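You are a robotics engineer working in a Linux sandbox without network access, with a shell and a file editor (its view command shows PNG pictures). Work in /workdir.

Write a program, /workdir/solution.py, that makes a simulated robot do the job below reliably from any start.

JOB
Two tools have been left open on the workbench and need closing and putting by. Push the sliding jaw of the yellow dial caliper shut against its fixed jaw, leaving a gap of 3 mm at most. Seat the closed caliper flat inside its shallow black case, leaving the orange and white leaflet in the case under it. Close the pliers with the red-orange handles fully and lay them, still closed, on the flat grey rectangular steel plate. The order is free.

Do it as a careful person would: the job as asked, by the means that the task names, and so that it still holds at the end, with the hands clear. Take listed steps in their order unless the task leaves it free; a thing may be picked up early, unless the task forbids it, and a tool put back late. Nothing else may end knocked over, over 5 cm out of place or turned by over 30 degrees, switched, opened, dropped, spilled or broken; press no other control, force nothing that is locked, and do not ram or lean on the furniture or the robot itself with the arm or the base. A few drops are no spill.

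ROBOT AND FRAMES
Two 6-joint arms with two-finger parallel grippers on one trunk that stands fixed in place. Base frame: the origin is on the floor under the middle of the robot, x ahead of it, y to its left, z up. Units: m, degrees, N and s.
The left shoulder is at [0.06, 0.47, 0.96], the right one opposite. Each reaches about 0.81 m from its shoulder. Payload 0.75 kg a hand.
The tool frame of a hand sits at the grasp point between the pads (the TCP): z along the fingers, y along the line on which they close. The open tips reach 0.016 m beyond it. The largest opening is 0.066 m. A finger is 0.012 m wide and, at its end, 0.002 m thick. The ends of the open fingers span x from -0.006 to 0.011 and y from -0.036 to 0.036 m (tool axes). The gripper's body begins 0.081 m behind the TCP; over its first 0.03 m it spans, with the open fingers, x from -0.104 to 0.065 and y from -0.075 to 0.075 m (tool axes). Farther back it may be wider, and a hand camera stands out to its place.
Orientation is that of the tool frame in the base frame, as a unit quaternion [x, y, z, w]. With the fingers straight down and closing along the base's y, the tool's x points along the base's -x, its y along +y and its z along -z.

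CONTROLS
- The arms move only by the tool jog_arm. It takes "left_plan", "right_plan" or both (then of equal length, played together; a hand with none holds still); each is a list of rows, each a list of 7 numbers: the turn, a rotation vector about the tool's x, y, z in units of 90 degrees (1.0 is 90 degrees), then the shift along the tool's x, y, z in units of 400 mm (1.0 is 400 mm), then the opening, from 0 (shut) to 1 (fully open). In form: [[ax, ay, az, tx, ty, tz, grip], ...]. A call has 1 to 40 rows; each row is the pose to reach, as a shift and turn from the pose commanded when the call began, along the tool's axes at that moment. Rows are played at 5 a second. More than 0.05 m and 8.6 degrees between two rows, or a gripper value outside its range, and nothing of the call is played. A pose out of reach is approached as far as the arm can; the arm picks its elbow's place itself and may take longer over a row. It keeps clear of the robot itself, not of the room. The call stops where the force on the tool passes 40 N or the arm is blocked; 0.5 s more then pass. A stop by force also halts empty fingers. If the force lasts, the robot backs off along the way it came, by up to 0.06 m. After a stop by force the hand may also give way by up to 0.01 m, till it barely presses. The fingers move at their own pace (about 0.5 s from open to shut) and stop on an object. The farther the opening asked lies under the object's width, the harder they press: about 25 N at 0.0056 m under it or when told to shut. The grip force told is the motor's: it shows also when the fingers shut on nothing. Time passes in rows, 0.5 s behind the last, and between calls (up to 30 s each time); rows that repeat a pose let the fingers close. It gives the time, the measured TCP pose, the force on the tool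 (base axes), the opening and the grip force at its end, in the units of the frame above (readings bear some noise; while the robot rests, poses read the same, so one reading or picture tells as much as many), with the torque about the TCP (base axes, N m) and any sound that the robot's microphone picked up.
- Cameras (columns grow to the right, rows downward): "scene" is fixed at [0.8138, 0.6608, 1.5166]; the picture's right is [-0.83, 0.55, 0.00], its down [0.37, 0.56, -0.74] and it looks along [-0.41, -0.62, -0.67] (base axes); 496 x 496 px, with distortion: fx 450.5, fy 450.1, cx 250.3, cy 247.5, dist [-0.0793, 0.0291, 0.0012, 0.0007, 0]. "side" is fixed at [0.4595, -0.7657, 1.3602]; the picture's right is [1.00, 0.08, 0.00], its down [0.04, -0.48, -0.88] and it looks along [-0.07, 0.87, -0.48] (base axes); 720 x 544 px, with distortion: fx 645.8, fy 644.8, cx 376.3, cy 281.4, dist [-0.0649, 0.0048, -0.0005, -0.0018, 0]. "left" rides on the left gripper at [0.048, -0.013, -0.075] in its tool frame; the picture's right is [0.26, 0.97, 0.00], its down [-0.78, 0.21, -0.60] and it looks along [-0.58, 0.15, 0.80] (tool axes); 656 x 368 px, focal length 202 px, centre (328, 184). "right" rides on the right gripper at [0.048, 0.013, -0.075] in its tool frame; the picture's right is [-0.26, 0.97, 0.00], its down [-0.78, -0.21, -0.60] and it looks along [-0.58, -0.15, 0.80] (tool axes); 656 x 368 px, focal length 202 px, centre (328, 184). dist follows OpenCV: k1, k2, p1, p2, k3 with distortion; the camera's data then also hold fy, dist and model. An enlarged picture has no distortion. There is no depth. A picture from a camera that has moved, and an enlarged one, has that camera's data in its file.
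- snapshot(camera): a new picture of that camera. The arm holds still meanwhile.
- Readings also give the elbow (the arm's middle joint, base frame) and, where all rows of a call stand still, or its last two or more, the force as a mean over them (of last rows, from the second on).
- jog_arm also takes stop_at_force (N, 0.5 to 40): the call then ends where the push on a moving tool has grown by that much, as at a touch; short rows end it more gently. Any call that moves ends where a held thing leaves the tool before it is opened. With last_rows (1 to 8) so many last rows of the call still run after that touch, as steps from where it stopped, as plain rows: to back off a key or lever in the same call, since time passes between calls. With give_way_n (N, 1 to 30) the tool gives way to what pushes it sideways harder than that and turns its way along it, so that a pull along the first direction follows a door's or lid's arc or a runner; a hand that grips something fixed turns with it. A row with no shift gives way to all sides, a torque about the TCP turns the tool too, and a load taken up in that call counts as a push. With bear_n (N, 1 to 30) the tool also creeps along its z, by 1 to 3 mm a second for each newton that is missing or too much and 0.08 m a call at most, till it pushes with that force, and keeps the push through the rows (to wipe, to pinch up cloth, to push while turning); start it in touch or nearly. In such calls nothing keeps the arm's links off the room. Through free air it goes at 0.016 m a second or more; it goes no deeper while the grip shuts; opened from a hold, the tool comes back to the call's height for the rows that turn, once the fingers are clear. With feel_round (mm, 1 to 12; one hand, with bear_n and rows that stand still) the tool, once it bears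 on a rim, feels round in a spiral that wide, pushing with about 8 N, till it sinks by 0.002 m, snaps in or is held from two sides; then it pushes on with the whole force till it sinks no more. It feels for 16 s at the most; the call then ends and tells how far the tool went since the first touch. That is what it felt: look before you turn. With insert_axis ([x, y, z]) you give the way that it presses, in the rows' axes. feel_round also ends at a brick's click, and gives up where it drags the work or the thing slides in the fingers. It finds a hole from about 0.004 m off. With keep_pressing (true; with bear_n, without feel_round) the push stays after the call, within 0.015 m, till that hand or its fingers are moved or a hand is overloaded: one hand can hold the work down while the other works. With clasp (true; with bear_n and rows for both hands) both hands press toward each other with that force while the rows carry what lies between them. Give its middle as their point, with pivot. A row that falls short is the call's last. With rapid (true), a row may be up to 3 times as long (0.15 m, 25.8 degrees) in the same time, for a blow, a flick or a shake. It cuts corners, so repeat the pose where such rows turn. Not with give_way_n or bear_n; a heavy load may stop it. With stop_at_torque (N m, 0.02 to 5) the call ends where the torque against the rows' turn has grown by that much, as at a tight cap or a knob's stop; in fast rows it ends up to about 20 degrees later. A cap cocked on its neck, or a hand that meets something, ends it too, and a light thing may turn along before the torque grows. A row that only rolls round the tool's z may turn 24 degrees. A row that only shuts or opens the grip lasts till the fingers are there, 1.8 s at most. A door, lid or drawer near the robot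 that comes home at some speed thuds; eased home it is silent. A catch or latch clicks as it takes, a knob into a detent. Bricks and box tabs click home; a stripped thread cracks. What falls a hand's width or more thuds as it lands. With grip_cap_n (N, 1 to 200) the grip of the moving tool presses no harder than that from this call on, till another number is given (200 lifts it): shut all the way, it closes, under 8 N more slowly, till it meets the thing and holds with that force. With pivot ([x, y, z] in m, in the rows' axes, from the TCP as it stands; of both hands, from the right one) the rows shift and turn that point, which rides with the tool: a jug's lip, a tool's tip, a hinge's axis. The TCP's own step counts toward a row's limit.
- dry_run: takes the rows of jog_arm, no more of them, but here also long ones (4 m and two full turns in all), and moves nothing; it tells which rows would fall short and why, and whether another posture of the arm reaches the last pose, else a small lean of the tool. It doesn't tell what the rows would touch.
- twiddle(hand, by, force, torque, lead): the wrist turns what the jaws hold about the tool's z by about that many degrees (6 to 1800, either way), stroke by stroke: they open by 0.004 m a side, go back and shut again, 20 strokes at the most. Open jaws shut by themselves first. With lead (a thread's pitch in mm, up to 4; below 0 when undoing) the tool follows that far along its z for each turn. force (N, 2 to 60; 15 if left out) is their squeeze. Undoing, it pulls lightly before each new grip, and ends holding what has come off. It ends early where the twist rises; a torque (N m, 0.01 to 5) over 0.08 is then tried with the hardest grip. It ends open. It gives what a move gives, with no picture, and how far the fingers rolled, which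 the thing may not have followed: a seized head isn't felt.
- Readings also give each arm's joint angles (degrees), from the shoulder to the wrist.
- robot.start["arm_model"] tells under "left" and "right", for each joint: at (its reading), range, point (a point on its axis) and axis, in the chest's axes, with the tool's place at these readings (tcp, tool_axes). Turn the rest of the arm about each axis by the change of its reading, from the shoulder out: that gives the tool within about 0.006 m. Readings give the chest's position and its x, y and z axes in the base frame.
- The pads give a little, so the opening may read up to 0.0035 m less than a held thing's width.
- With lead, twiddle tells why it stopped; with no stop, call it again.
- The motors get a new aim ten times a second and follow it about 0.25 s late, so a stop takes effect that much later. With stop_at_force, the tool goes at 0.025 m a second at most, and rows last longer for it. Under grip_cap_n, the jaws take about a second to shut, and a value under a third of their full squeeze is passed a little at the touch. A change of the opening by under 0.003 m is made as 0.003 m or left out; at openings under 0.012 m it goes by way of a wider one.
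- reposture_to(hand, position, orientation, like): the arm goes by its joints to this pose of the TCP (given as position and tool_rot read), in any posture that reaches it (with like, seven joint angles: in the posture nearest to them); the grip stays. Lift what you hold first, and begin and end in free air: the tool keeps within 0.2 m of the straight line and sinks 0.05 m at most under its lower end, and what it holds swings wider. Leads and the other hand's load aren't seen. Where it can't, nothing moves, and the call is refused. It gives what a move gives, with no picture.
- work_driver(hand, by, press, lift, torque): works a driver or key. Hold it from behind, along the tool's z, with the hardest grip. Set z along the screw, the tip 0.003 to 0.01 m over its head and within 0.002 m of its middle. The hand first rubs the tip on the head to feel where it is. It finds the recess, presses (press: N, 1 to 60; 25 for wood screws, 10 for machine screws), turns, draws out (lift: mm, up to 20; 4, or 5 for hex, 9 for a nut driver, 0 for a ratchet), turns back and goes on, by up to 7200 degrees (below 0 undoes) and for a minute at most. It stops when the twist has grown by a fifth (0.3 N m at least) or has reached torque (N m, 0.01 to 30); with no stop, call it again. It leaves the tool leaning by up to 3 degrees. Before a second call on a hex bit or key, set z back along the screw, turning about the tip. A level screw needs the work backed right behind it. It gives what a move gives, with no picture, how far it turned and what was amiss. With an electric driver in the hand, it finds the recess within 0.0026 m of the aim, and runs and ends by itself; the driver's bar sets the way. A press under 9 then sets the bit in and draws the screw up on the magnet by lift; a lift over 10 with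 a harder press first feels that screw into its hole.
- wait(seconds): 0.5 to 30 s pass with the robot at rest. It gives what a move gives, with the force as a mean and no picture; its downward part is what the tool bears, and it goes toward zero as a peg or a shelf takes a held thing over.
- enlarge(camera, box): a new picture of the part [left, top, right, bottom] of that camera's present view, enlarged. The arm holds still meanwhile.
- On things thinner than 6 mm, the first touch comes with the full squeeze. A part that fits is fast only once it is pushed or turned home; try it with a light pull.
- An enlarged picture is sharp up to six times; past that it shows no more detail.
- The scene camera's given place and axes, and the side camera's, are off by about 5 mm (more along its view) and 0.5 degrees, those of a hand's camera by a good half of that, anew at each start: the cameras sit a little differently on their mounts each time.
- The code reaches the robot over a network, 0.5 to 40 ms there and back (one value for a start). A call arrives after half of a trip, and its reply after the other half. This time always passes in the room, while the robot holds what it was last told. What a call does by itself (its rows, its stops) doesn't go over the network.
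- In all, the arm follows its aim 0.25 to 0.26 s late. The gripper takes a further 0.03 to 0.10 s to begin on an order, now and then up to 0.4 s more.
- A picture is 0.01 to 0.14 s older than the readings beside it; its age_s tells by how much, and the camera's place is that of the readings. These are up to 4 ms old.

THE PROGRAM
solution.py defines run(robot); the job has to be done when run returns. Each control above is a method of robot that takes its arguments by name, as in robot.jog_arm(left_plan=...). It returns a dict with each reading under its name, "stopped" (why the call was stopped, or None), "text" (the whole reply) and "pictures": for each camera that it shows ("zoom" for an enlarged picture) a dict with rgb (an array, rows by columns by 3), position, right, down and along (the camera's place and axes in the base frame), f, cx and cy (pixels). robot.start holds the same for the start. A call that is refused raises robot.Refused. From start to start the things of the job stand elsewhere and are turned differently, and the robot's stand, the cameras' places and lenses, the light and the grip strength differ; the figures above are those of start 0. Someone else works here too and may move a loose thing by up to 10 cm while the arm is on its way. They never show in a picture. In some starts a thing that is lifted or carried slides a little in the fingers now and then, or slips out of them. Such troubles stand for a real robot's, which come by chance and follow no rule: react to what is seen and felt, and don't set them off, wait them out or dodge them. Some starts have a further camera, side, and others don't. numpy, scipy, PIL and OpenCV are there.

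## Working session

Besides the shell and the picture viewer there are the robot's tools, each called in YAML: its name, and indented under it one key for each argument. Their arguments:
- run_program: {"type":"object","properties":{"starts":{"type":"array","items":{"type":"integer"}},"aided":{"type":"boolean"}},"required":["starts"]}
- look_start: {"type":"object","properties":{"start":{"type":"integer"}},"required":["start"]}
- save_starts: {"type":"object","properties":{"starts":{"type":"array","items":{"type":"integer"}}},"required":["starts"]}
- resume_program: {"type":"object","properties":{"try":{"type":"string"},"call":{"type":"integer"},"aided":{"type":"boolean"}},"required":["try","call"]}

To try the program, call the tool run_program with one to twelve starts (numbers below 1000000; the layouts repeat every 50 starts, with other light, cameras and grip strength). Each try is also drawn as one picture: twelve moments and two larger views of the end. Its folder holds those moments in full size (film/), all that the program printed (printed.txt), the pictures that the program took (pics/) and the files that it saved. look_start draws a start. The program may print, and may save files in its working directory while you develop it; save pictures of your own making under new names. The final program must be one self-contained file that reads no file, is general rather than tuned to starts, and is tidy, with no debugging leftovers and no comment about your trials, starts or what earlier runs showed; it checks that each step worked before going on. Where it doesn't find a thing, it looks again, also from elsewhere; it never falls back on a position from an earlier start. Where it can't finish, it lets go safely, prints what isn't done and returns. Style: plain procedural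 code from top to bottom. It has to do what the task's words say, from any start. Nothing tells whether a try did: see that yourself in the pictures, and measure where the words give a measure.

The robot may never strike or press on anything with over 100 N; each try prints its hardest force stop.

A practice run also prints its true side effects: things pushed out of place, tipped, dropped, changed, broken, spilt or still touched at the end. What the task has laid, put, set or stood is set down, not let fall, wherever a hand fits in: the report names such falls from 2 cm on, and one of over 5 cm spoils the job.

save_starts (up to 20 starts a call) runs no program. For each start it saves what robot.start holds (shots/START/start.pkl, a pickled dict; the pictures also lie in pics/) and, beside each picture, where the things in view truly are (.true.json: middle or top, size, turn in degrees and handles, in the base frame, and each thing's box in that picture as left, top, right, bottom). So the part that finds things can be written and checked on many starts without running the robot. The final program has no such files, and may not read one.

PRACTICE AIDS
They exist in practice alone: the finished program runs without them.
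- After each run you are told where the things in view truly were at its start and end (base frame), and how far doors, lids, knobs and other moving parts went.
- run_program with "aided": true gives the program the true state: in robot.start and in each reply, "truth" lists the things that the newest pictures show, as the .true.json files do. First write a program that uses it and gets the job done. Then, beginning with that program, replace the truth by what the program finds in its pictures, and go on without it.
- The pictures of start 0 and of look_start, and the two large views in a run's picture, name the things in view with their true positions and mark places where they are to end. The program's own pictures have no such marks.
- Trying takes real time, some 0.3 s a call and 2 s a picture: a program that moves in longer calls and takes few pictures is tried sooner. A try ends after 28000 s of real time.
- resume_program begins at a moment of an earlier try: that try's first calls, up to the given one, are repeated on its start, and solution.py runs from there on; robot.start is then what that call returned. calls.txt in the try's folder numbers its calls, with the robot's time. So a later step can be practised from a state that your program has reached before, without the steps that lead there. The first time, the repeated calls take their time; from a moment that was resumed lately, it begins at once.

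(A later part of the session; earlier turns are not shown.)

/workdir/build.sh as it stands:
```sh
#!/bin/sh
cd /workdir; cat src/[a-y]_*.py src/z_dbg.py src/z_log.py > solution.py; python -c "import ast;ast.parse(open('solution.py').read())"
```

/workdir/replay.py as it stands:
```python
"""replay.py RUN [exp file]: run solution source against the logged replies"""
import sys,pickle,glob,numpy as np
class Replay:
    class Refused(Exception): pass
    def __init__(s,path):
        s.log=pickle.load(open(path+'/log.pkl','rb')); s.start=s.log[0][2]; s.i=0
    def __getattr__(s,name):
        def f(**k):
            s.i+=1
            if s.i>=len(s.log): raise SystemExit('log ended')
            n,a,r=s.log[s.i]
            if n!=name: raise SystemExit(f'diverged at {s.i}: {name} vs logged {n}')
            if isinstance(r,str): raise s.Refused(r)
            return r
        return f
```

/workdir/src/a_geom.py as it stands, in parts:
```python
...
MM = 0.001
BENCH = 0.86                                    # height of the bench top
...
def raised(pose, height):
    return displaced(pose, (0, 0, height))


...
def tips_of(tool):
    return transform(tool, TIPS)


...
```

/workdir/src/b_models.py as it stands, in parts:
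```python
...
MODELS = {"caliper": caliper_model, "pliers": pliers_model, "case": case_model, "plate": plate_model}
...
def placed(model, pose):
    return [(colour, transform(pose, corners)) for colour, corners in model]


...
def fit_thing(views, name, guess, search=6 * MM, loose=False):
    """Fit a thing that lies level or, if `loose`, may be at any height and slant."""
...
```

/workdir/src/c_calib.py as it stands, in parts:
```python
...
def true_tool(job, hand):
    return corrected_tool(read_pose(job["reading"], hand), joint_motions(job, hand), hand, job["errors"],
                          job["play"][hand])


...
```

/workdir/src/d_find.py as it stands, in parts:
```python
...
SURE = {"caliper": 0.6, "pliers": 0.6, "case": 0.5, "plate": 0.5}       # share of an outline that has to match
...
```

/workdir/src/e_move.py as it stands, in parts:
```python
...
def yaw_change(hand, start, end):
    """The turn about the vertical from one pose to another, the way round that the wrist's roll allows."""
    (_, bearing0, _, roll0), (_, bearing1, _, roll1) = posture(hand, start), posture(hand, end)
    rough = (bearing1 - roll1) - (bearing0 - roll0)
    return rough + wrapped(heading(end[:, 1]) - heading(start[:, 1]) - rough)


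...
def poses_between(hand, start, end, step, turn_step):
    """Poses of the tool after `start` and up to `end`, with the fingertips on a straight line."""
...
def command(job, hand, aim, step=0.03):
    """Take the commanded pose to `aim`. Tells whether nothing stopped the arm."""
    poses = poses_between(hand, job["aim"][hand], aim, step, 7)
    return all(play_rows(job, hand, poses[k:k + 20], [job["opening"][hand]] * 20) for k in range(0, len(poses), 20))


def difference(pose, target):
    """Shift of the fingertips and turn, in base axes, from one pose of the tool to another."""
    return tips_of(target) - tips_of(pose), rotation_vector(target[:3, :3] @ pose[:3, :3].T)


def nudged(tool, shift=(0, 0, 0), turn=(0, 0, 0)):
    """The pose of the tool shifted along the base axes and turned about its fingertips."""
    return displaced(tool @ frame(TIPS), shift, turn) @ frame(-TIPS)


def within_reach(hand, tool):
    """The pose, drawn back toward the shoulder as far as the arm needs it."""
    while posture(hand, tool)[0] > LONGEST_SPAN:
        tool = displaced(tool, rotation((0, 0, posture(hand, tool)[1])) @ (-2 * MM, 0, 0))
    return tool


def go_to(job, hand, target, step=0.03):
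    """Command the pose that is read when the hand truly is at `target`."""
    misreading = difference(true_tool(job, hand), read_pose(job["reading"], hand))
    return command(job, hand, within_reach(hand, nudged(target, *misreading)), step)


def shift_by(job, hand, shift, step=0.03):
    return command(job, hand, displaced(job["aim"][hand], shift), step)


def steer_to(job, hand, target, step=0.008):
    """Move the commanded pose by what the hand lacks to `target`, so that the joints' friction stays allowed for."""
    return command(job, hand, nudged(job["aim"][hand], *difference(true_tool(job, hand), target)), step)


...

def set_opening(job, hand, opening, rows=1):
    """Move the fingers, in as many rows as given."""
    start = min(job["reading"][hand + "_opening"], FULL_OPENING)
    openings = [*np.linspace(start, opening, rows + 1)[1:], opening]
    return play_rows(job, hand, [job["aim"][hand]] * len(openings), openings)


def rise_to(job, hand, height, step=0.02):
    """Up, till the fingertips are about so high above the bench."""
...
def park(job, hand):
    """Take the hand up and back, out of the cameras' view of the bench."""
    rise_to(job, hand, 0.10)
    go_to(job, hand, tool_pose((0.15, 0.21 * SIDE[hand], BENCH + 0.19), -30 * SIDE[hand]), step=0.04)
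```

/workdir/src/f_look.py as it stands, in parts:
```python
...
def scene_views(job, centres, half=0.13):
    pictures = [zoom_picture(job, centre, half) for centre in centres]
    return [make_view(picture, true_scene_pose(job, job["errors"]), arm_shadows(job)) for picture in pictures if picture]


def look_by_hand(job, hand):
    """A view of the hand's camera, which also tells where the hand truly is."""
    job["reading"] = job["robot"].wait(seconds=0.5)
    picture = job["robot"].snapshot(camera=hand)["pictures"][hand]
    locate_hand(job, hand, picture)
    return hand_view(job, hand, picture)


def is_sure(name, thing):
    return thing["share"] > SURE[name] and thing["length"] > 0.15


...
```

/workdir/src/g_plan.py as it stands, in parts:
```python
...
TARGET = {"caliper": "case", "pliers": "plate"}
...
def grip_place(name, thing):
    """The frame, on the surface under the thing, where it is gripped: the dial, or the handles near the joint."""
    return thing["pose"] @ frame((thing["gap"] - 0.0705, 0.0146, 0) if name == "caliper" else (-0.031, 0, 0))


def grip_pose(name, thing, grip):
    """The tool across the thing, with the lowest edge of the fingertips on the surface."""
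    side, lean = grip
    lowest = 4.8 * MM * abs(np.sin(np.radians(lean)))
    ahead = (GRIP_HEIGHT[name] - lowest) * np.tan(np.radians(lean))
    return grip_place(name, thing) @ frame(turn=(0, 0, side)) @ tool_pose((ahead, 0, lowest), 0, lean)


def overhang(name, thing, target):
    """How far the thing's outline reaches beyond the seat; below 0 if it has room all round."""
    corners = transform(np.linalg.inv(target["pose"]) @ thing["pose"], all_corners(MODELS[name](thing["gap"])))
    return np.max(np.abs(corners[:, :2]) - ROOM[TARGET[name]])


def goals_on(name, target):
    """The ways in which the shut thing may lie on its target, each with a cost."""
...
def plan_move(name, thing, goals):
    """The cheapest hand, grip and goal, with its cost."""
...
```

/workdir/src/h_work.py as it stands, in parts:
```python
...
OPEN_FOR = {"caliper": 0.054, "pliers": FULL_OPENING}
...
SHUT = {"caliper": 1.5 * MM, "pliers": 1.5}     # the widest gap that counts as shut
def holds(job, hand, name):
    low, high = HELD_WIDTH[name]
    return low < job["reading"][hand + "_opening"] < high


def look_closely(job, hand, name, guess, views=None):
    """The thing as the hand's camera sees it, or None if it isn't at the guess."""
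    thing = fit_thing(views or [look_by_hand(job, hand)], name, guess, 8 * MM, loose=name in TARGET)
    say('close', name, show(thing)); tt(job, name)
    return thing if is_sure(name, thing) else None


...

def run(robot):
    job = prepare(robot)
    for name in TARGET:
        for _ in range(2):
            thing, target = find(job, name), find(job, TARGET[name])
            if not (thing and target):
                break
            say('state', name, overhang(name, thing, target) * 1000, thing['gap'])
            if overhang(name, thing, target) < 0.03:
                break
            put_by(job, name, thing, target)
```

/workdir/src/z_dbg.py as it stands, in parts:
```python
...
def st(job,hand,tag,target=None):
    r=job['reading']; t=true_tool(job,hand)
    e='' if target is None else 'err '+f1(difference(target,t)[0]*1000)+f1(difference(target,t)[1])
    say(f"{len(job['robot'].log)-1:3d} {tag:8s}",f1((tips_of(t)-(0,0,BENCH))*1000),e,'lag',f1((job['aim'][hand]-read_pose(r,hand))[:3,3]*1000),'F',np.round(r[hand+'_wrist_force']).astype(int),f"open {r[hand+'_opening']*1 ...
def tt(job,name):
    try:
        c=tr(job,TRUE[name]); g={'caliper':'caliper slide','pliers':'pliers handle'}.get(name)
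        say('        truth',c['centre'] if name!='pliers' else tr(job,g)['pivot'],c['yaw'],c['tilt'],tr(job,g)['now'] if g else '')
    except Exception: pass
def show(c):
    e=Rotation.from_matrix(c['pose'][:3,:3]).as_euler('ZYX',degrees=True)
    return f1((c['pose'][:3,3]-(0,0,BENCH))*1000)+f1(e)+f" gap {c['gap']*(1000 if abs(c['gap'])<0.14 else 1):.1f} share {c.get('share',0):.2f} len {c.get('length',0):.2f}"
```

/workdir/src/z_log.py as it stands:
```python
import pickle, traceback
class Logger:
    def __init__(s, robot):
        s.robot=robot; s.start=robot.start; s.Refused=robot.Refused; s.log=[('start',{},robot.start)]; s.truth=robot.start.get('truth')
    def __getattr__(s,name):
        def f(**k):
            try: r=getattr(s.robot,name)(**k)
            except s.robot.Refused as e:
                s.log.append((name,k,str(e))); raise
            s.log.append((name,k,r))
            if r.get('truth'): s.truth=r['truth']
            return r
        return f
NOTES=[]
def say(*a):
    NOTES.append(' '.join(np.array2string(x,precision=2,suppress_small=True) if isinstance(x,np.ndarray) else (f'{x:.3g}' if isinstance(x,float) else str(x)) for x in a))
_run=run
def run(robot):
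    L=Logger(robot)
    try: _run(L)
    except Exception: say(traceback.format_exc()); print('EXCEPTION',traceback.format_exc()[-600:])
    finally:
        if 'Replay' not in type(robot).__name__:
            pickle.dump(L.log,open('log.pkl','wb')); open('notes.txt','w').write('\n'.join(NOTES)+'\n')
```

View /workdir/v/a.png

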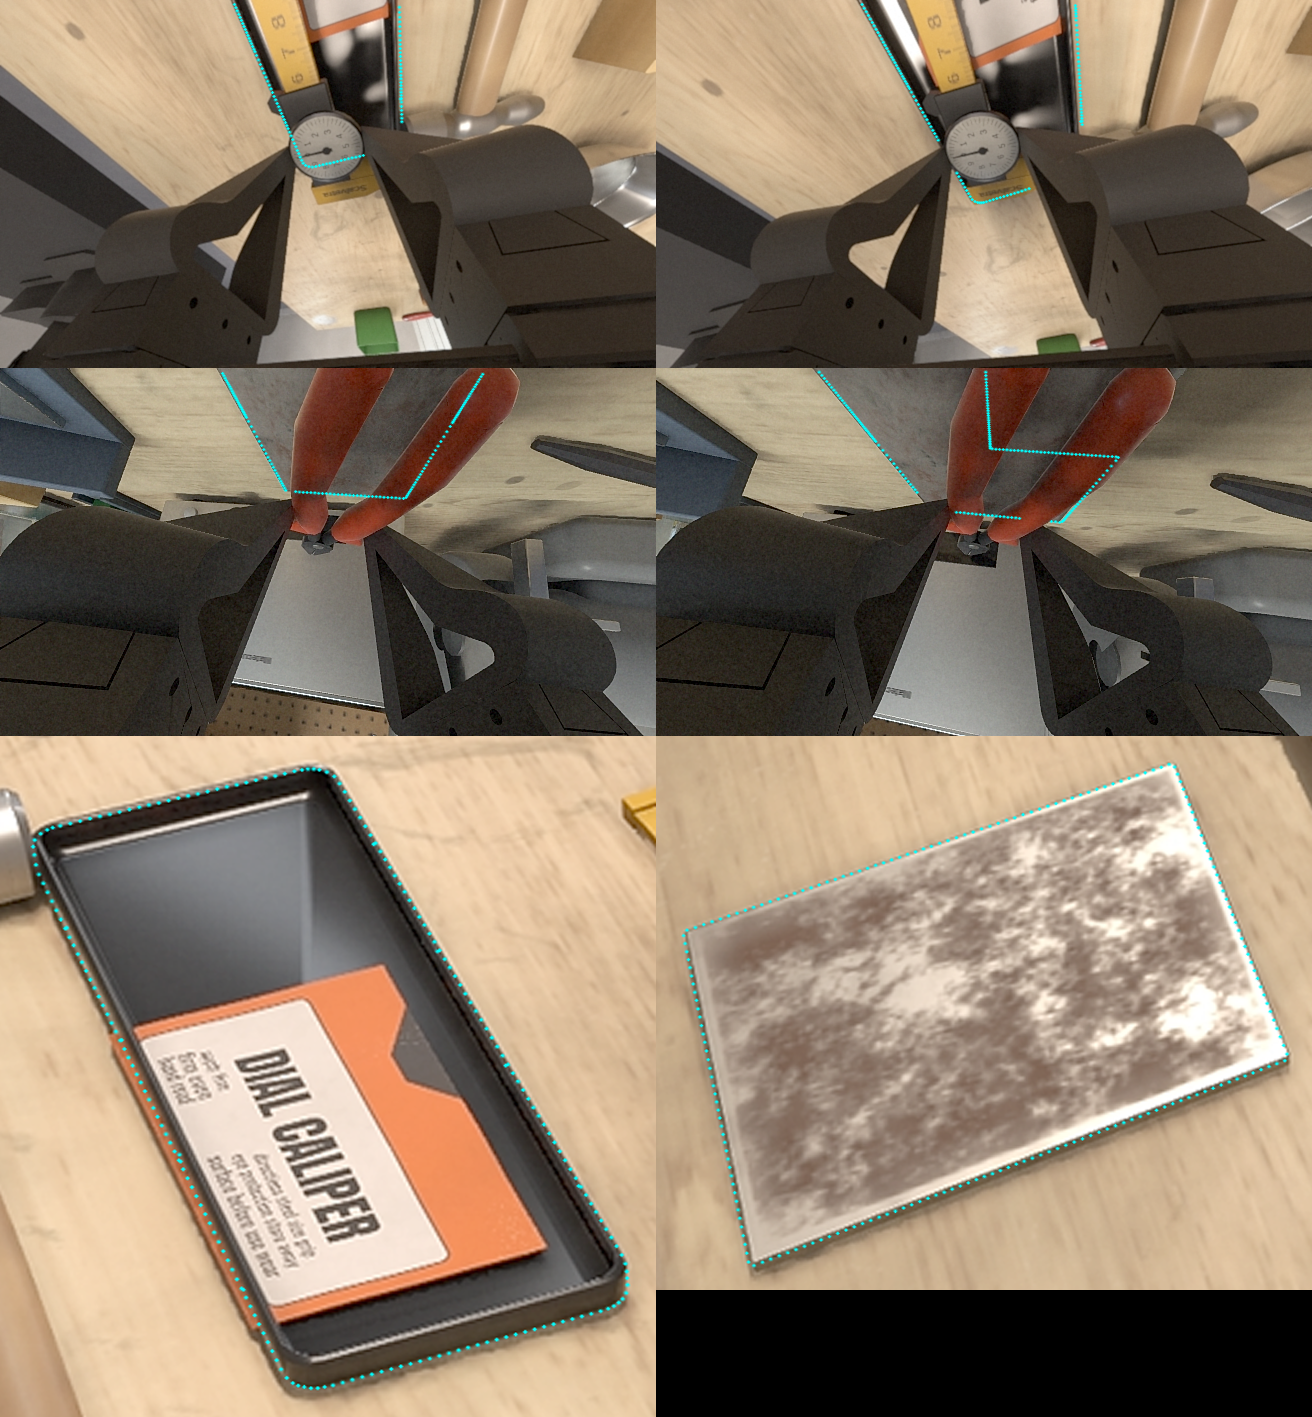

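```bash
cd /workdir && cat > t_lag.py <<'EOF'
import sys,numpy as np
from replay import Replay
run=sys.argv[1]; ns={}; exec(open(run+'/solution.py').read(),ns); R=Replay(run); p0=ns['play_rows']; rows=[]
def pr(job,hand,*a):
    q0=np.array(job['reading'][hand+'_joint angles']); r=p0(job,hand,*a); q=np.array(job['reading'][hand+'_joint angles'])
    rd=ns['read_pose'](job['reading'],hand); A=job['aim'][hand]; M=ns['joint_motions'](job,hand)
    d=np.r_[A[:3,3]-rd[:3,3],ns['rotation_vector'](A[:3,:3]@rd[:3,:3].T)]
    lag=np.linalg.solve(M.T,d); dq=(q-q0)[[0,1,3,4,5,6]]
    print(f'{R.i:3d} {hand[0]} '+' | '.join(f'{a:6.1f} {b:5.2f}' for a,b in zip(dq,lag)))
    return r
ns['play_rows']=pr
try: ns['run'](R)
except SystemExit: pass
EOF
python t_lag.py runs/009_start1 | sed -n '14,64p;85,125p'
```

```text
 38 r   30.2  0.05 |  -30.8 -0.49 |   16.3  0.34 |   -1.5  0.34 |   39.0  0.19 |   41.4 -0.01
 45 r  -26.4 -0.17 |   39.5  1.13 |  -29.8 -1.03 |    4.7 -0.13 |  -11.1  0.35 |  -93.7 -0.27
 48 r    0.1  0.33 |    3.0  1.01 |    3.0  0.32 |   -0.9 -0.57 |   -6.2 -0.53 |    0.2  0.32
 51 r    0.5  0.25 |    2.3  0.74 |   -0.1 -0.31 |   -1.3 -0.52 |    0.0  0.02 |    1.5  0.34
 52 r    0.1  0.22 |    0.4  0.44 |   -0.3  0.04 |   -0.1 -0.58 |    0.0 -0.34 |    0.0  0.42
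 53 r    0.0  0.23 |    0.1  0.61 |    0.0  0.40 |    0.0 -0.59 |   -0.4 -0.64 |    0.0  0.41
 54 r    0.0  0.25 |    0.2  0.63 |    0.2  0.53 |   -0.2 -0.49 |   -0.6 -0.55 |    0.1  0.24
 55 r    0.1  0.18 |    0.3  0.60 |    0.1  0.81 |    0.0 -0.36 |   -0.5 -0.79 |    0.0  0.20
 56 r    0.1  0.09 |    0.2  0.74 |    0.6  0.49 |    0.0 -0.37 |   -0.7 -0.61 |    0.0  0.12
 57 r    0.0  0.08 |    0.1  0.83 |    0.4  0.30 |    0.0 -0.37 |   -0.4 -0.51 |    0.0  0.20
 58 r    0.0  0.08 |    0.3  0.75 |    0.0  0.34 |    0.0 -0.37 |   -0.3 -0.46 |    0.0  0.21
 59 r    0.0  0.05 |    0.0  0.86 |    0.0  0.58 |   -0.1 -0.24 |   -0.1 -0.80 |    0.1 -0.05
 60 r    0.0  0.06 |    0.0  1.05 |    0.0  0.68 |    0.0 -0.24 |   -0.1 -0.97 |    0.1 -0.22
 61 r    0.0 -0.01 |    0.0 -1.73 |   -2.1 -0.51 |    0.0 -0.24 |    4.9  0.23 |    0.0  0.10
 62 r    0.0  0.02 |   -0.3 -1.69 |   -0.6 -0.44 |    0.0 -0.36 |    0.9  0.12 |    0.1  0.16
 63 r    0.0 -0.14 |   -0.5 -1.71 |    1.8  0.61 |    0.1 -0.16 |   -4.1 -0.62 |   -0.4 -0.10
 64 r   -0.1 -0.28 |   -0.2 -1.39 |    1.3  0.21 |    0.0 -0.04 |   -1.2 -0.14 |   -0.1 -0.09
 65 r   -0.2 -0.21 |    0.0 -1.01 |    0.0  0.04 |    0.3 -0.19 |    0.0 -0.10 |    0.0 -0.11
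 66 r    0.0 -0.16 |    0.0 -0.60 |    0.0 -0.18 |   -0.1 -0.20 |    0.1 -0.03 |    0.0 -0.19
 67 r    0.0 -0.05 |    0.0 -0.25 |   -0.3  0.05 |    0.0 -0.33 |    0.3 -0.36 |    0.0 -0.10
 68 r    0.0  0.08 |    0.0  0.11 |    0.0  0.16 |    0.0 -0.49 |   -0.3 -0.24 |    0.0  0.01
 69 r    0.0  0.05 |    0.0  0.10 |    0.0  0.14 |    0.0 -0.36 |    0.0 -0.20 |    0.0 -0.06
 70 r    0.0  0.10 |    0.0  0.74 |    0.1  0.80 |    0.0 -0.38 |   -0.8 -0.82 |    0.0 -0.15
 71 r    5.5  0.47 |    9.2  1.34 |  -16.3  0.44 |   -0.5 -0.18 |    6.2 -0.46 |    6.2  0.14
 74 r    0.3  0.63 |    0.9  1.40 |   -1.5  0.34 |   -0.1 -0.17 |    0.5 -0.21 |    0.4  0.30
 77 r    0.5  0.52 |    1.1  1.43 |   -1.9  0.29 |   -0.1  0.09 |    0.7 -0.19 |    0.7 -0.02
 80 r    0.3  0.23 |    0.2 -1.30 |  -10.1 -0.40 |    0.1 -0.09 |   12.8  0.15 |    0.6  0.14
 81 r   -4.1 -0.16 |   -4.6 -2.25 |    8.5  0.83 |   -1.1 -0.43 |   -5.7 -0.74 |   32.0  0.52
 82 r   -5.0 -0.02 |   -3.6 -1.91 |    5.7  0.40 |   -2.1 -0.56 |   -3.7 -0.36 |   33.3  0.66
 83 r   -4.2 -0.21 |   -0.4 -1.89 |    1.0  0.19 |   -2.2 -0.44 |   -0.4  0.41 |   33.1  0.68
 84 r   -5.1 -0.07 |    0.1 -0.27 |   -2.4 -0.47 |   -1.0 -0.56 |    4.2  0.26 |   32.5  0.45
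 85 r   -5.1 -0.05 |    4.5  0.43 |   -7.2 -0.44 |    0.5 -0.64 |    5.6  0.17 |   31.0  0.64
 88 r    0.1  0.35 |    0.0 -1.45 |    7.4  0.41 |    1.0 -0.56 |   -8.4 -0.34 |    5.9  0.51
 89 r    0.3  0.47 |   -0.5 -2.37 |    1.0  0.86 |    0.2 -0.63 |   -1.0 -0.82 |    0.2  0.46
 90 r    0.2  0.41 |   -1.2 -2.14 |    0.8  0.54 |    0.0 -0.76 |   -0.9 -0.51 |    0.2  0.27
 93 r    0.0  0.24 |    2.0  0.77 |   -5.0 -1.01 |    0.8 -0.56 |    4.5  0.75 |   -0.9  0.12
 94 r    0.0  0.04 |    2.8  0.58 |   -1.7 -0.70 |    0.4 -0.69 |    1.6  0.31 |   -0.4  0.17
 95 r    0.0 -0.16 |    0.2  0.29 |    0.2  0.11 |    0.1 -0.79 |   -0.7 -0.20 |    0.0  0.17
 96 r   -0.2 -0.17 |    0.0 -0.04 |    0.4  0.64 |   -0.1 -0.89 |   -0.5 -0.37 |    0.1  0.14
 97 r    0.0 -0.14 |    0.0  0.13 |    0.7  0.38 |    0.1 -0.89 |   -0.8 -0.28 |    0.0  0.18
 98 r    0.0 -0.09 |    0.0  0.38 |    0.1  0.46 |    0.0 -0.97 |   -0.3 -0.28 |    0.0  0.34
 99 r    0.0 -0.10 |    0.0  0.40 |    0.4  0.59 |   -0.1 -0.87 |   -0.5 -0.40 |   -0.1  0.15
100 r    0.0 -0.09 |    0.0  0.49 |    0.1  0.83 |    0.0 -0.87 |   -0.1 -0.73 |    0.0  0.17
101 r   -0.1 -0.06 |    0.0  0.73 |    0.1  0.75 |    0.0 -0.92 |   -0.2 -0.67 |    0.0  0.21
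104 r    0.0 -0.02 |    0.6  0.17 |    0.3  0.39 |   -0.2 -0.69 |    0.0 -0.64 |    0.0  0.29
105 r    0.0 -0.01 |    0.1 -1.41 |   -4.4  0.75 |    0.0 -0.62 |    5.5 -0.58 |    0.0  0.06
108 r    0.0 -0.01 |    0.0 -1.47 |   -0.1  0.99 |    0.0 -0.62 |    0.0 -0.76 |    0.0  0.07
109 r    0.0  0.03 |    0.0 -2.01 |   -2.9  0.39 |    0.0 -0.66 |    3.7 -0.34 |    0.0  0.07
110 r   -0.1  0.00 |    0.0 -2.00 |   -0.6  0.21 |    0.0 -0.63 |    0.7 -0.29 |    0.0  0.03
111 r    0.0  0.10 |    0.0 -0.99 |  -11.3 -0.15 |    0.0 -0.68 |   10.2  0.12 |   -0.1  0.00
112 r   42.9 -0.09 |  -57.9 -0.26 |   65.8 -0.34 |    1.7  0.27 |  -13.8  0.74 |  -82.0 -0.69
147 l   -1.4  0.07 |   -0.1 -0.50 |   -1.9 -0.62 |   -7.5 -0.64 |  -10.1 -0.81 |   16.8  0.53
148 l   -0.5 -0.01 |    5.6  0.11 |   -9.1 -0.64 |  -16.0 -0.96 |   -5.2 -0.65 |   25.3  0.90
149 l   -0.1  0.07 |   11.1 -0.22 |  -19.2 -0.26 |  -20.5 -1.07 |    6.1 -0.35 |   29.4  0.54
152 l   -0.6 -0.04 |    2.9 -0.44 |   -1.0  0.26 |    2.0 -0.68 |   -2.8 -1.18 |   -0.7  0.27
153 l   -0.1 -0.10 |    0.3 -0.46 |    0.0  0.78 |   -0.3 -0.45 |   -1.2 -1.28 |    0.3  0.02
154 l   -0.2  0.07 |    0.0 -0.47 |    0.3  1.16 |    0.5 -0.89 |   -0.4 -1.16 |   -0.4  0.22
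155 l    0.0  0.24 |    0.0 -0.36 |    0.6  0.61 |   -0.4 -0.85 |   -0.2 -0.55 |    0.0  0.45
158 l    0.0  0.03 |    0.8 -0.21 |    0.0  0.47 |    0.8 -0.27 |    0.1 -0.88 |    0.4 -0.03
159 l    0.0  0.00 |    0.7 -0.56 |   -0.1  0.51 |    0.0 -0.40 |    0.0 -1.35 |    0.0  0.03
160 l    0.0 -0.00 |    0.0 -0.99 |    0.0  0.72 |    0.1 -0.56 |   -0.9 -1.02 |    0.0  0.05
161 l    0.0 -0.00 |   -0.1 -1.34 |    0.1  0.76 |    0.0 -0.75 |   -0.1 -0.60 |    0.0  0.12
162 l    0.0 -0.01 |    0.0 -1.85 |    0.0  1.09 |    0.0 -0.96 |    0.2 -0.58 |   -0.1  0.16
163 l   -0.1  0.05 |    0.0 -2.26 |    0.1  1.13 |    0.0 -0.92 |    0.2 -0.60 |    0.0  0.13
164 l    0.0  0.07 |    0.0 -2.01 |    0.5  0.88 |    0.0 -0.98 |    0.0 -1.00 |    0.0  0.15
165 l    0.0  0.12 |    0.0 -1.97 |    0.1  1.23 |   -0.4 -0.79 |   -0.4 -1.17 |   -0.1  0.36
166 l    0.0  0.11 |   -0.1 -1.82 |    0.4  0.95 |    0.0 -0.79 |   -0.4 -1.04 |    0.0  0.36
167 l    0.0  0.11 |    0.0 -1.64 |    0.1  1.00 |    0.0 -0.76 |   -0.2 -1.02 |    0.0  0.35
168 l    0.0  0.07 |    0.0 -1.41 |    0.2  0.73 |    0.0 -0.52 |   -0.6 -0.63 |    0.0  0.21
171 l   -0.1  0.15 |    0.0 -1.44 |   -0.1  0.76 |    0.0 -0.77 |    0.1 -0.73 |    0.2  0.05
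172 l    0.0  0.11 |    0.0 -2.52 |   -0.7 -0.25 |    0.0 -0.51 |    2.0  0.15 |    0.3 -0.29
173 l    0.0  0.12 |   -0.4 -2.76 |   -2.7  0.05 |   -0.1 -0.70 |    3.2 -0.05 |    0.0 -0.12
176 l    0.0  0.14 |   -0.1 -2.51 |   -0.1 -0.02 |    0.0 -0.69 |    0.0  0.02 |    0.0 -0.09
177 l    0.0  0.11 |    0.1 -3.13 |   -3.6  0.71 |    0.0 -0.52 |    3.7 -0.45 |    0.0 -0.25
178 l    0.0  0.14 |    1.8 -3.53 |  -13.9  2.27 |    0.0 -0.58 |   11.6 -1.11 |    0.1 -0.18
179 l   54.1  0.42 |  -72.4 -0.51 |   83.3  0.05 |    1.8  0.53 |   28.2  0.40 |   40.1  0.18
```

```bash
cd /workdir && python - <<'EOF'
s=open('src/e_move.py').read()
a=s.index('def steer_to('); b=s.index('def set_opening(')
s=s[:a]+'''def steer_to(job, hand, target, step=0.008, gain=1.0):
    """Move the commanded pose by what the hand lacks to `target`, so that the joints' friction stays allowed for."""
    shift, turn = difference(true_tool(job, hand), target)
    return command(job, hand, nudged(job["aim"][hand], shift * (gain, gain, 1), turn * gain), step)


def height_of(job, hand):
    return tips_of(true_tool(job, hand))[2] - BENCH


def height_over(job, hand, target):
    return difference(target, true_tool(job, hand))[0][2]


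def sink_to(job, hand, target):
    """Come down to a pose in free air."""
    for _ in range(6):
        above = height_over(job, hand, target)
        if above < 3 * MM or not steer_to(job, hand, raised(target, above / 4), 0.012):
            break


def sink_till_touch(job, hand, target):
    """Sink in short steps, keeping over `target`, till the hand rests. Returns how far above `target` that is."""
    resting = 0
    for count in range(30):
        above = height_over(job, hand, target)
        if above < -10 * MM or resting >= 2 and job["reading"][hand + "_wrist_force"][2] > (8 if above < 6 * MM else 15):
            break
        astray = np.hypot(*difference(target, true_tool(job, hand))[0][:2]) > 2.5 * MM
        step = 1 * MM if astray and above > 12 * MM and count < 10 else np.clip(above / 3, 2.2 * MM, 7 * MM)
        if not steer_to(job, hand, raised(target, above - step), gain=0.2 if resting else 0.7):
            break
        st(job, hand, '  sink', target)
        resting = resting + 1 if step > 2 * MM and above - height_over(job, hand, target) < 0.7 * MM else 0
    return height_over(job, hand, target)


'''+s[b:]
open('src/e_move.py','w').write(s)

s=open('src/h_work.py').read()
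a=s.index('def look_closely('); b=s.index('def run(')
s=s[:a]+'''def look_closely(job, hand, name, guess):
    """A lying thing as the hand's camera sees it, or None if it isn't at the guess."""
    thing = fit_thing([look_by_hand(job, hand)], name, guess, 8 * MM)
    say('close', name, show(thing)); tt(job, name)
    return thing if is_sure(name, thing) else None


def look_at_load(job, hand, name, hold, target):
    """How the thing lies in the fingers, and where its target is. Either is None if it isn't as expected."""
    views = [look_by_hand(job, hand)] + scene_views(job, [target["pose"][:3, 3]], 0.15)
    tool = true_tool(job, hand)
    thing = fit_thing(views, name, {"pose": tool @ np.linalg.inv(hold), "gap": 0.0}, 8 * MM, loose=True)
    say('held', name, show(thing)); tt(job, name)
    for view in views:
        view["hidden"] = view["hidden"] + [solid for _, solid in placed(MODELS[name](0), thing["pose"])]
    target = fit_thing(views, TARGET[name], target, 2.5 * MM)
    say('target', show(target)); tt(job, TARGET[name])
    return (np.linalg.inv(thing["pose"]) @ tool if is_sure(name, thing) else None,
            target if target["share"] > SURE[TARGET[name]] else None)


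def take(job, hand, name, thing, grip):
    """Come down on the thing, feel for the surface under it and grip it. Returns it as last seen, or None."""
    job["opening"][hand] = OPEN_FOR[name]
    for height in (0.08, 0.028):
        go_to(job, hand, raised(grip_pose(name, thing, grip), height)); st(job, hand, 'hover')
        thing = look_closely(job, hand, name, thing)
        if thing is None:
            return None
    down = grip_pose(name, thing, grip)
    surface = sink_till_touch(job, hand, down); st(job, hand, 'touched', down)
    if abs(surface) > 6 * MM:
        return None
    pressing = job["aim"][hand]
    for _ in range(12):
        if name == "caliper" and height_over(job, hand, down) < surface + 2.8 * MM:
            steer_to(job, hand, raised(down, surface + 5 * MM), gain=0.5); st(job, hand, '  up', down)
    set_opening(job, hand, 0.0, 5); st(job, hand, 'gripped', down)
    if name == "caliper":
        command(job, hand, pressing, 4 * MM); st(job, hand, 'pressed', down)
    return thing if holds(job, hand, name) else None


def slide_shut(job, hand, caliper):
    """Push the dial toward the fixed jaw. The caliper is pressed down meanwhile, so its beam stays put."""
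    for _ in range(3):
        if not shift_by(job, hand, -caliper["pose"][:3, 0] * (caliper["gap"] + 5 * MM), 5 * MM):
            return None
        st(job, hand, 'slid')
        left_over = np.dot(tips_of(true_tool(job, hand)) - grip_place("caliper", dict(caliper, gap=0))[:3, 3],
                           caliper["pose"][:3, 0])
        caliper = look_closely(job, hand, "caliper", dict(caliper, gap=max(left_over, 0)))
        if caliper is None or caliper["gap"] < 0.8 * MM:
            break
    return caliper


def carry_to(job, hand, name, target):
    """Carry a thing in short legs, so that its height is kept. Tells whether it is still held."""
    for pose in poses_between(hand, true_tool(job, hand), target, 0.07, 40):
        if holds(job, hand, name):
            steer_to(job, hand, within_reach(hand, pose), 0.02); st(job, hand, 'carry', pose)
    return holds(job, hand, name)


def let_go(job, hand, name):
    set_opening(job, hand, 0.047 if name == "caliper" else 0.056, 4); st(job, hand, 'opened')
    rise_to(job, hand, height_of(job, hand) + 0.025, 5 * MM); st(job, hand, 'risen')


def put_by(job, name, thing, target):
    plan = plan_move(name, thing, goals_on(name, target))
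    hand, goal = plan["hand"], plan["goal"]
    say('plan', plan['cost'], hand, plan['grip'], show({'pose': goal, 'gap': 0}))
    thing = take(job, hand, name, thing, plan["grip"])
    if thing and name == "caliper":
        thing = slide_shut(job, hand, thing)
    elif thing:
        thing = look_closely(job, hand, name, dict(thing, gap=0.0))
    if thing and thing["gap"] < SHUT[name]:
        hold = np.linalg.inv(thing["pose"]) @ true_tool(job, hand)
        height = 0.035 if name == "caliper" and abs(yaw_change(hand, true_tool(job, hand), goal @ hold)) < 50 else 0.062
        rise_to(job, hand, height, 0.01); st(job, hand, 'lifted')
        if carry_to(job, hand, name, raised(goal @ hold, height + BENCH - tips_of(goal @ hold)[2])):
            for above in (0.022, None):
                new_hold, seen = look_at_load(job, hand, name, hold, target)
                if new_hold is not None:
                    hold = new_hold
                if seen:
                    goal, target = seen["pose"] @ np.linalg.inv(target["pose"]) @ goal, seen
                if above:
                    sink_to(job, hand, within_reach(hand, raised(goal @ hold, above))); st(job, hand, 'above', raised(goal @ hold, above))
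            sink_till_touch(job, hand, goal @ hold); st(job, hand, 'touched', goal @ hold)
            look_at_load(job, hand, name, hold, target)
            job["seen"][name] = {"pose": goal, "gap": 0.0}
    let_go(job, hand, name)
    if name in job['seen']: look_closely(job, hand, name, job["seen"][name])
    park(job, hand)


'''+s[b:]
s=s.replace("if overhang(name, thing, target) < 0.03:","if overhang(name, thing, target) < (0.03 if name=='pliers' else -0.001):")
open('src/h_work.py','w').write(s)
s=open('src/g_plan.py').read()
s=s.replace('''    side, lean = grip
''','''    side, lean = grip
''')
open('src/g_plan.py','w').write(s)
EOF
./build.sh
```

```text
(no output)
```

run_program:
  starts: [2,3,13]
  aided: true

```text
start 2: the program ran to its end; ended at 204 s after 191 calls; force stops 0; side effects: none; picture: runs/010_start2/film.png
truly, at the start (base frame, m): caliper slide middle [0.375, -0.183, 0.866], slid to 0.06 (shut 0.0, open 0.135); dial caliper middle [0.364, -0.197, 0.863], turned -82.0 degrees; caliper case top [0.494, -0.219, 0.864], turned -90.0 degrees; pliers handle middle [0.405, 0.107, 0.866], turned to 30.0 degrees (shut 0.0, open 32.0); pliers middle [0.436, 0.085, 0.866], turned 58.0 degrees; steel plate middle [0.698, 0.23, 0.863], turned -109.0 degrees; wire brush middle [0.556, 0.17, 0.88], turned -88.0 degrees; caliper case middle [0.494, -0.219, 0.865], turned -90.0 degrees; instruction leaflet middle [0.502, -0.186, 0.864], its own corners [[0.54, -0.25, 0.864], [0.54, -0.123, 0.864], [0.464, -0.123, 0.864], [0.464, -0.25, 0.865]], 100% lying open; hammer middle [0.598, -0.19, 0.876], turned -93.0 degrees; bracket bolt middle [0.657, 0.052, 0.882], turned to 0.0 degrees (shut 0.0, open 200.0); clamp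 bracket middle [0.665, 0.05, 0.885], turned -107.0 degrees; big nut middle [0.35, 0.38, 0.864], turned -50.0 degrees; big nut middle [0.46, 0.385, 0.864], turned -90.0 degrees; big nut middle [0.442, 0.405, 0.864], turned -70.0 degrees; started screw middle [0.7, -0.24, 0.902], turned to 0.0 degrees (shut 0.0, open 1656.0)
truly, at the end (base frame, m): caliper slide middle [0.482, -0.29, 0.87], slid to 0.0005 (shut 0.0, open 0.135); dial caliper middle [0.496, -0.218, 0.867], turned 89.0 degrees; caliper case top [0.493, -0.22, 0.864], turned -91.0 degrees; pliers handle middle [0.702, 0.241, 0.872], turned to 0.0 degrees (shut 0.0, open 32.0); pliers middle [0.695, 0.225, 0.872], turned -58.0 degrees; steel plate middle [0.697, 0.229, 0.863], turned -108.0 degrees; big nut middle [0.35, 0.38, 0.864], turned -50.0 degrees; long bolt middle [0.392, 0.431, 0.865], turned 20.0 degrees; big nut middle [0.442, 0.405, 0.864], turned -70.0 degrees; caliper case middle [0.493, -0.22, 0.865], turned -91.0 degrees; big nut middle [0.46, 0.385, 0.864], turned -90.0 degrees; instruction leaflet middle [0.502, -0.187, 0.864], its own corners [[0.539, -0.25, 0.864], [0.54, -0.124, 0.864], [0.464, -0.123, 0.864], [0.463, -0.249, 0.865]], 100% lying open; vice screw bar middle [0.21, 0.6, 0.906], turned to 0.0 degrees (shut 0.0, open 200.0); vice jaw middle [0.285, 0.6, 0.93], slid to 0.0 (shut 0.0, open 0.08); long bolt middle [0.447, 0.468, 0.865], turned -138.0 degrees; wire brush middle [0.556, 0.17, 0.88], turned -88.0 degrees
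truly, parts that move: caliper slide slides from 0 (shut) to 135 (open) mm: 60 at the start, -0 to 60 on the way, 0.5 at the end; pliers handle turns from 0 (shut) to 32 (open) degrees: 30 at the start, -0 to 30 on the way, 0 at the end; bracket bolt turns from 0 (shut) to 200 (open) degrees: 0 at the start, 0 to 0 on the way, 0 at the end; started screw turns from 0 (shut) to 1656 (open) degrees: 0 at the start, 0 to 0 on the way, 0 at the end; started nail slides from 0 (shut) to 24 (open) mm: 0 at the start, 0 to 0 on the way, 0 at the end; vice screw bar turns from 0 (shut) to 200 (open) degrees: 0 at the start, 0 to 0 on the way, 0 at the end; vice jaw slides from 0 (shut) to 80 (open) mm: 0 at the start, 0 to 0 on the way, 0 at the end; dial needle turns from 0 (shut) to 360 (open) degrees: 2160 at the start, -0 to 2160.1 on the way, 17.2 at the end

start 3: the program ran to its end; ended at 169 s after 168 calls; force stops 0; side effects: none; picture: runs/010_start3/film.png
truly, at the start (base frame, m): caliper slide middle [0.364, -0.171, 0.866], slid to 0.06 (shut 0.0, open 0.135); dial caliper middle [0.355, -0.187, 0.863], turned -70.0 degrees; caliper case top [0.494, -0.169, 0.864], turned -90.0 degrees; pliers handle middle [0.368, 0.211, 0.866], turned to 30.0 degrees (shut 0.0, open 32.0); pliers middle [0.371, 0.248, 0.866], turned 179.0 degrees; steel plate middle [0.707, 0.274, 0.863], turned -92.0 degrees; big nut middle [0.35, 0.43, 0.864], turned -50.0 degrees; wire brush middle [0.556, 0.22, 0.88], turned -88.0 degrees; instruction leaflet middle [0.502, -0.136, 0.864], its own corners [[0.54, -0.199, 0.864], [0.54, -0.073, 0.864], [0.464, -0.073, 0.864], [0.464, -0.199, 0.865]], 100% lying open; big nut middle [0.46, 0.435, 0.864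], turned -90.0 degrees; caliper case middle [0.494, -0.169, 0.865], turned -90.0 degrees; big nut middle [0.442, 0.455, 0.864], turned -70.0 degrees; long bolt middle [0.391, 0.481, 0.865], turned 20.0 degrees; long bolt middle [0.498, 0.468, 0.865], turned -98.0 degrees; long bolt middle [0.447, 0.518, 0.865], turned -138.0 degrees; long bolt middle [0.532, 0.498, 0.865], turned -76.0 degrees
truly, at the end (base frame, m): caliper slide middle [0.482, -0.235, 0.87], slid to 0.0006 (shut 0.0, open 0.135); dial caliper middle [0.496, -0.164, 0.867], turned 90.0 degrees; caliper case top [0.494, -0.169, 0.864], turned -90.0 degrees; pliers handle middle [0.705, 0.261, 0.872], turned to 0.0 degrees (shut 0.0, open 32.0); pliers middle [0.709, 0.278, 0.872], turned 132.0 degrees; steel plate middle [0.709, 0.274, 0.863], turned -92.0 degrees; big nut middle [0.35, 0.43, 0.864], turned -50.0 degrees; caliper case middle [0.494, -0.169, 0.865], turned -90.0 degrees; instruction leaflet middle [0.502, -0.136, 0.864], its own corners [[0.54, -0.2, 0.864], [0.54, -0.073, 0.864], [0.464, -0.073, 0.864], [0.464, -0.199, 0.865]], 100% lying open; long bolt middle [0.391, 0.481, 0.865], turned 20.0 degrees; big nut middle [0.442, 0.455, 0.864], turned -70.0 degrees; big nut middle [0.46, 0.435, 0.864], turned -90.0 degrees; wire brush middle [0.556, 0.22, 0.88], turned -88.0 degrees
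truly, parts that move: caliper slide slides from 0 (shut) to 135 (open) mm: 60 at the start, -0 to 60 on the way, 0.6 at the end; pliers handle turns from 0 (shut) to 32 (open) degrees: 30 at the start, -0 to 30 on the way, 0 at the end; bracket bolt turns from 0 (shut) to 200 (open) degrees: 0 at the start, 0 to 0 on the way, 0 at the end; dial needle turns from 0 (shut) to 360 (open) degrees: 2160 at the start, -0 to 2160 on the way, 21.8 at the end; started nail slides from 0 (shut) to 24 (open) mm: 0 at the start, 0 to 0 on the way, 0 at the end; ultrasonic bath timer knob turns from 0 (shut) to 270 (open) degrees: 0 at the start, 0 to 0 on the way, 0 at the end; started screw turns from 0 (shut) to 1656 (open) degrees: 0 at the start, 0 to 0 on the way, 0 at the end; parts scale tare button slides from 0 (shut) to 2 (open) mm: -0 at the start, -0 to -0 on the way, -0 at the end

start 13: the program ran to its end; ended at 175 s after 177 calls; force stops 0; side effects: none; picture: runs/010_start13/film.png
truly, at the start (base frame, m): caliper slide middle [0.365, -0.162, 0.866], slid to 0.06 (shut 0.0, open 0.135); dial caliper middle [0.35, -0.172, 0.863], turned -100.0 degrees; caliper case top [0.363, 0.11, 0.864], turned 88.0 degrees; pliers handle middle [0.413, 0.327, 0.866], turned to 30.0 degrees (shut 0.0, open 32.0); pliers middle [0.384, 0.351, 0.866], turned -127.0 degrees; steel plate middle [0.682, 0.283, 0.863], turned -177.0 degrees; instruction leaflet middle [0.354, 0.077, 0.864], its own corners [[0.318, 0.141, 0.863], [0.314, 0.015, 0.864], [0.39, 0.013, 0.864], [0.394, 0.139, 0.865]], 100% lying open; caliper case middle [0.363, 0.11, 0.865], turned 88.0 degrees; big nut middle [0.35, 0.48, 0.864], turned -50.0 degrees; long bolt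 middle [0.391, 0.531, 0.865], turned 20.0 degrees; big nut middle [0.46, 0.485, 0.864], turned -90.0 degrees; big nut middle [0.442, 0.505, 0.864], turned -70.0 degrees; long bolt middle [0.498, 0.518, 0.865], turned -98.0 degrees; long bolt middle [0.447, 0.568, 0.865], turned -138.0 degrees; wire brush middle [0.556, 0.27, 0.88], turned -88.0 degrees; long bolt middle [0.532, 0.548, 0.865], turned -76.0 degrees
truly, at the end (base frame, m): caliper slide middle [0.351, 0.041, 0.87], slid to 0.0009 (shut 0.0, open 0.135); dial caliper middle [0.367, 0.111, 0.868], turned 87.0 degrees; caliper case top [0.363, 0.11, 0.864], turned 88.0 degrees; pliers handle middle [0.674, 0.27, 0.872], turned to 0.0 degrees (shut 0.0, open 32.0); pliers middle [0.669, 0.287, 0.872], turned 163.0 degrees; steel plate middle [0.682, 0.283, 0.863], turned -177.0 degrees; caliper case middle [0.363, 0.11, 0.865], turned 88.0 degrees; instruction leaflet middle [0.354, 0.077, 0.864], its own corners [[0.318, 0.141, 0.863], [0.314, 0.015, 0.864], [0.39, 0.013, 0.864], [0.394, 0.139, 0.865]], 100% lying open; big nut middle [0.35, 0.48, 0.864], turned -50.0 degrees; wire brush middle [0.556, 0.27, 0.88], turned -88.0 degrees; long bolt middle [0.391, 0.531, 0.865], turned 20.0 degrees
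truly, parts that move: caliper slide slides from 0 (shut) to 135 (open) mm: 60 at the start, -0 to 60 on the way, 0.9 at the end; pliers handle turns from 0 (shut) to 32 (open) degrees: 30 at the start, -0 to 30 on the way, 0 at the end; started nail slides from 0 (shut) to 24 (open) mm: 0 at the start, 0 to 0 on the way, 0 at the end; bracket bolt turns from 0 (shut) to 200 (open) degrees: 0 at the start, 0 to 0 on the way, 0 at the end; started screw turns from 0 (shut) to 1656 (open) degrees: 0 at the start, 0 to 0 on the way, 0 at the end; dial needle turns from 0 (shut) to 360 (open) degrees: 2160 at the start, -0 to 2160 on the way, 34.1 at the end; ultrasonic bath power button slides from 0 (shut) to 2 (open) mm: -0 at the start, -0 to -0 on the way, -0 at the end; ultrasonic bath timer knob turns from 0 (shut) to 270 (open) degrees: 0 at the start, 0 to 0 on the way, 0 at the end
```

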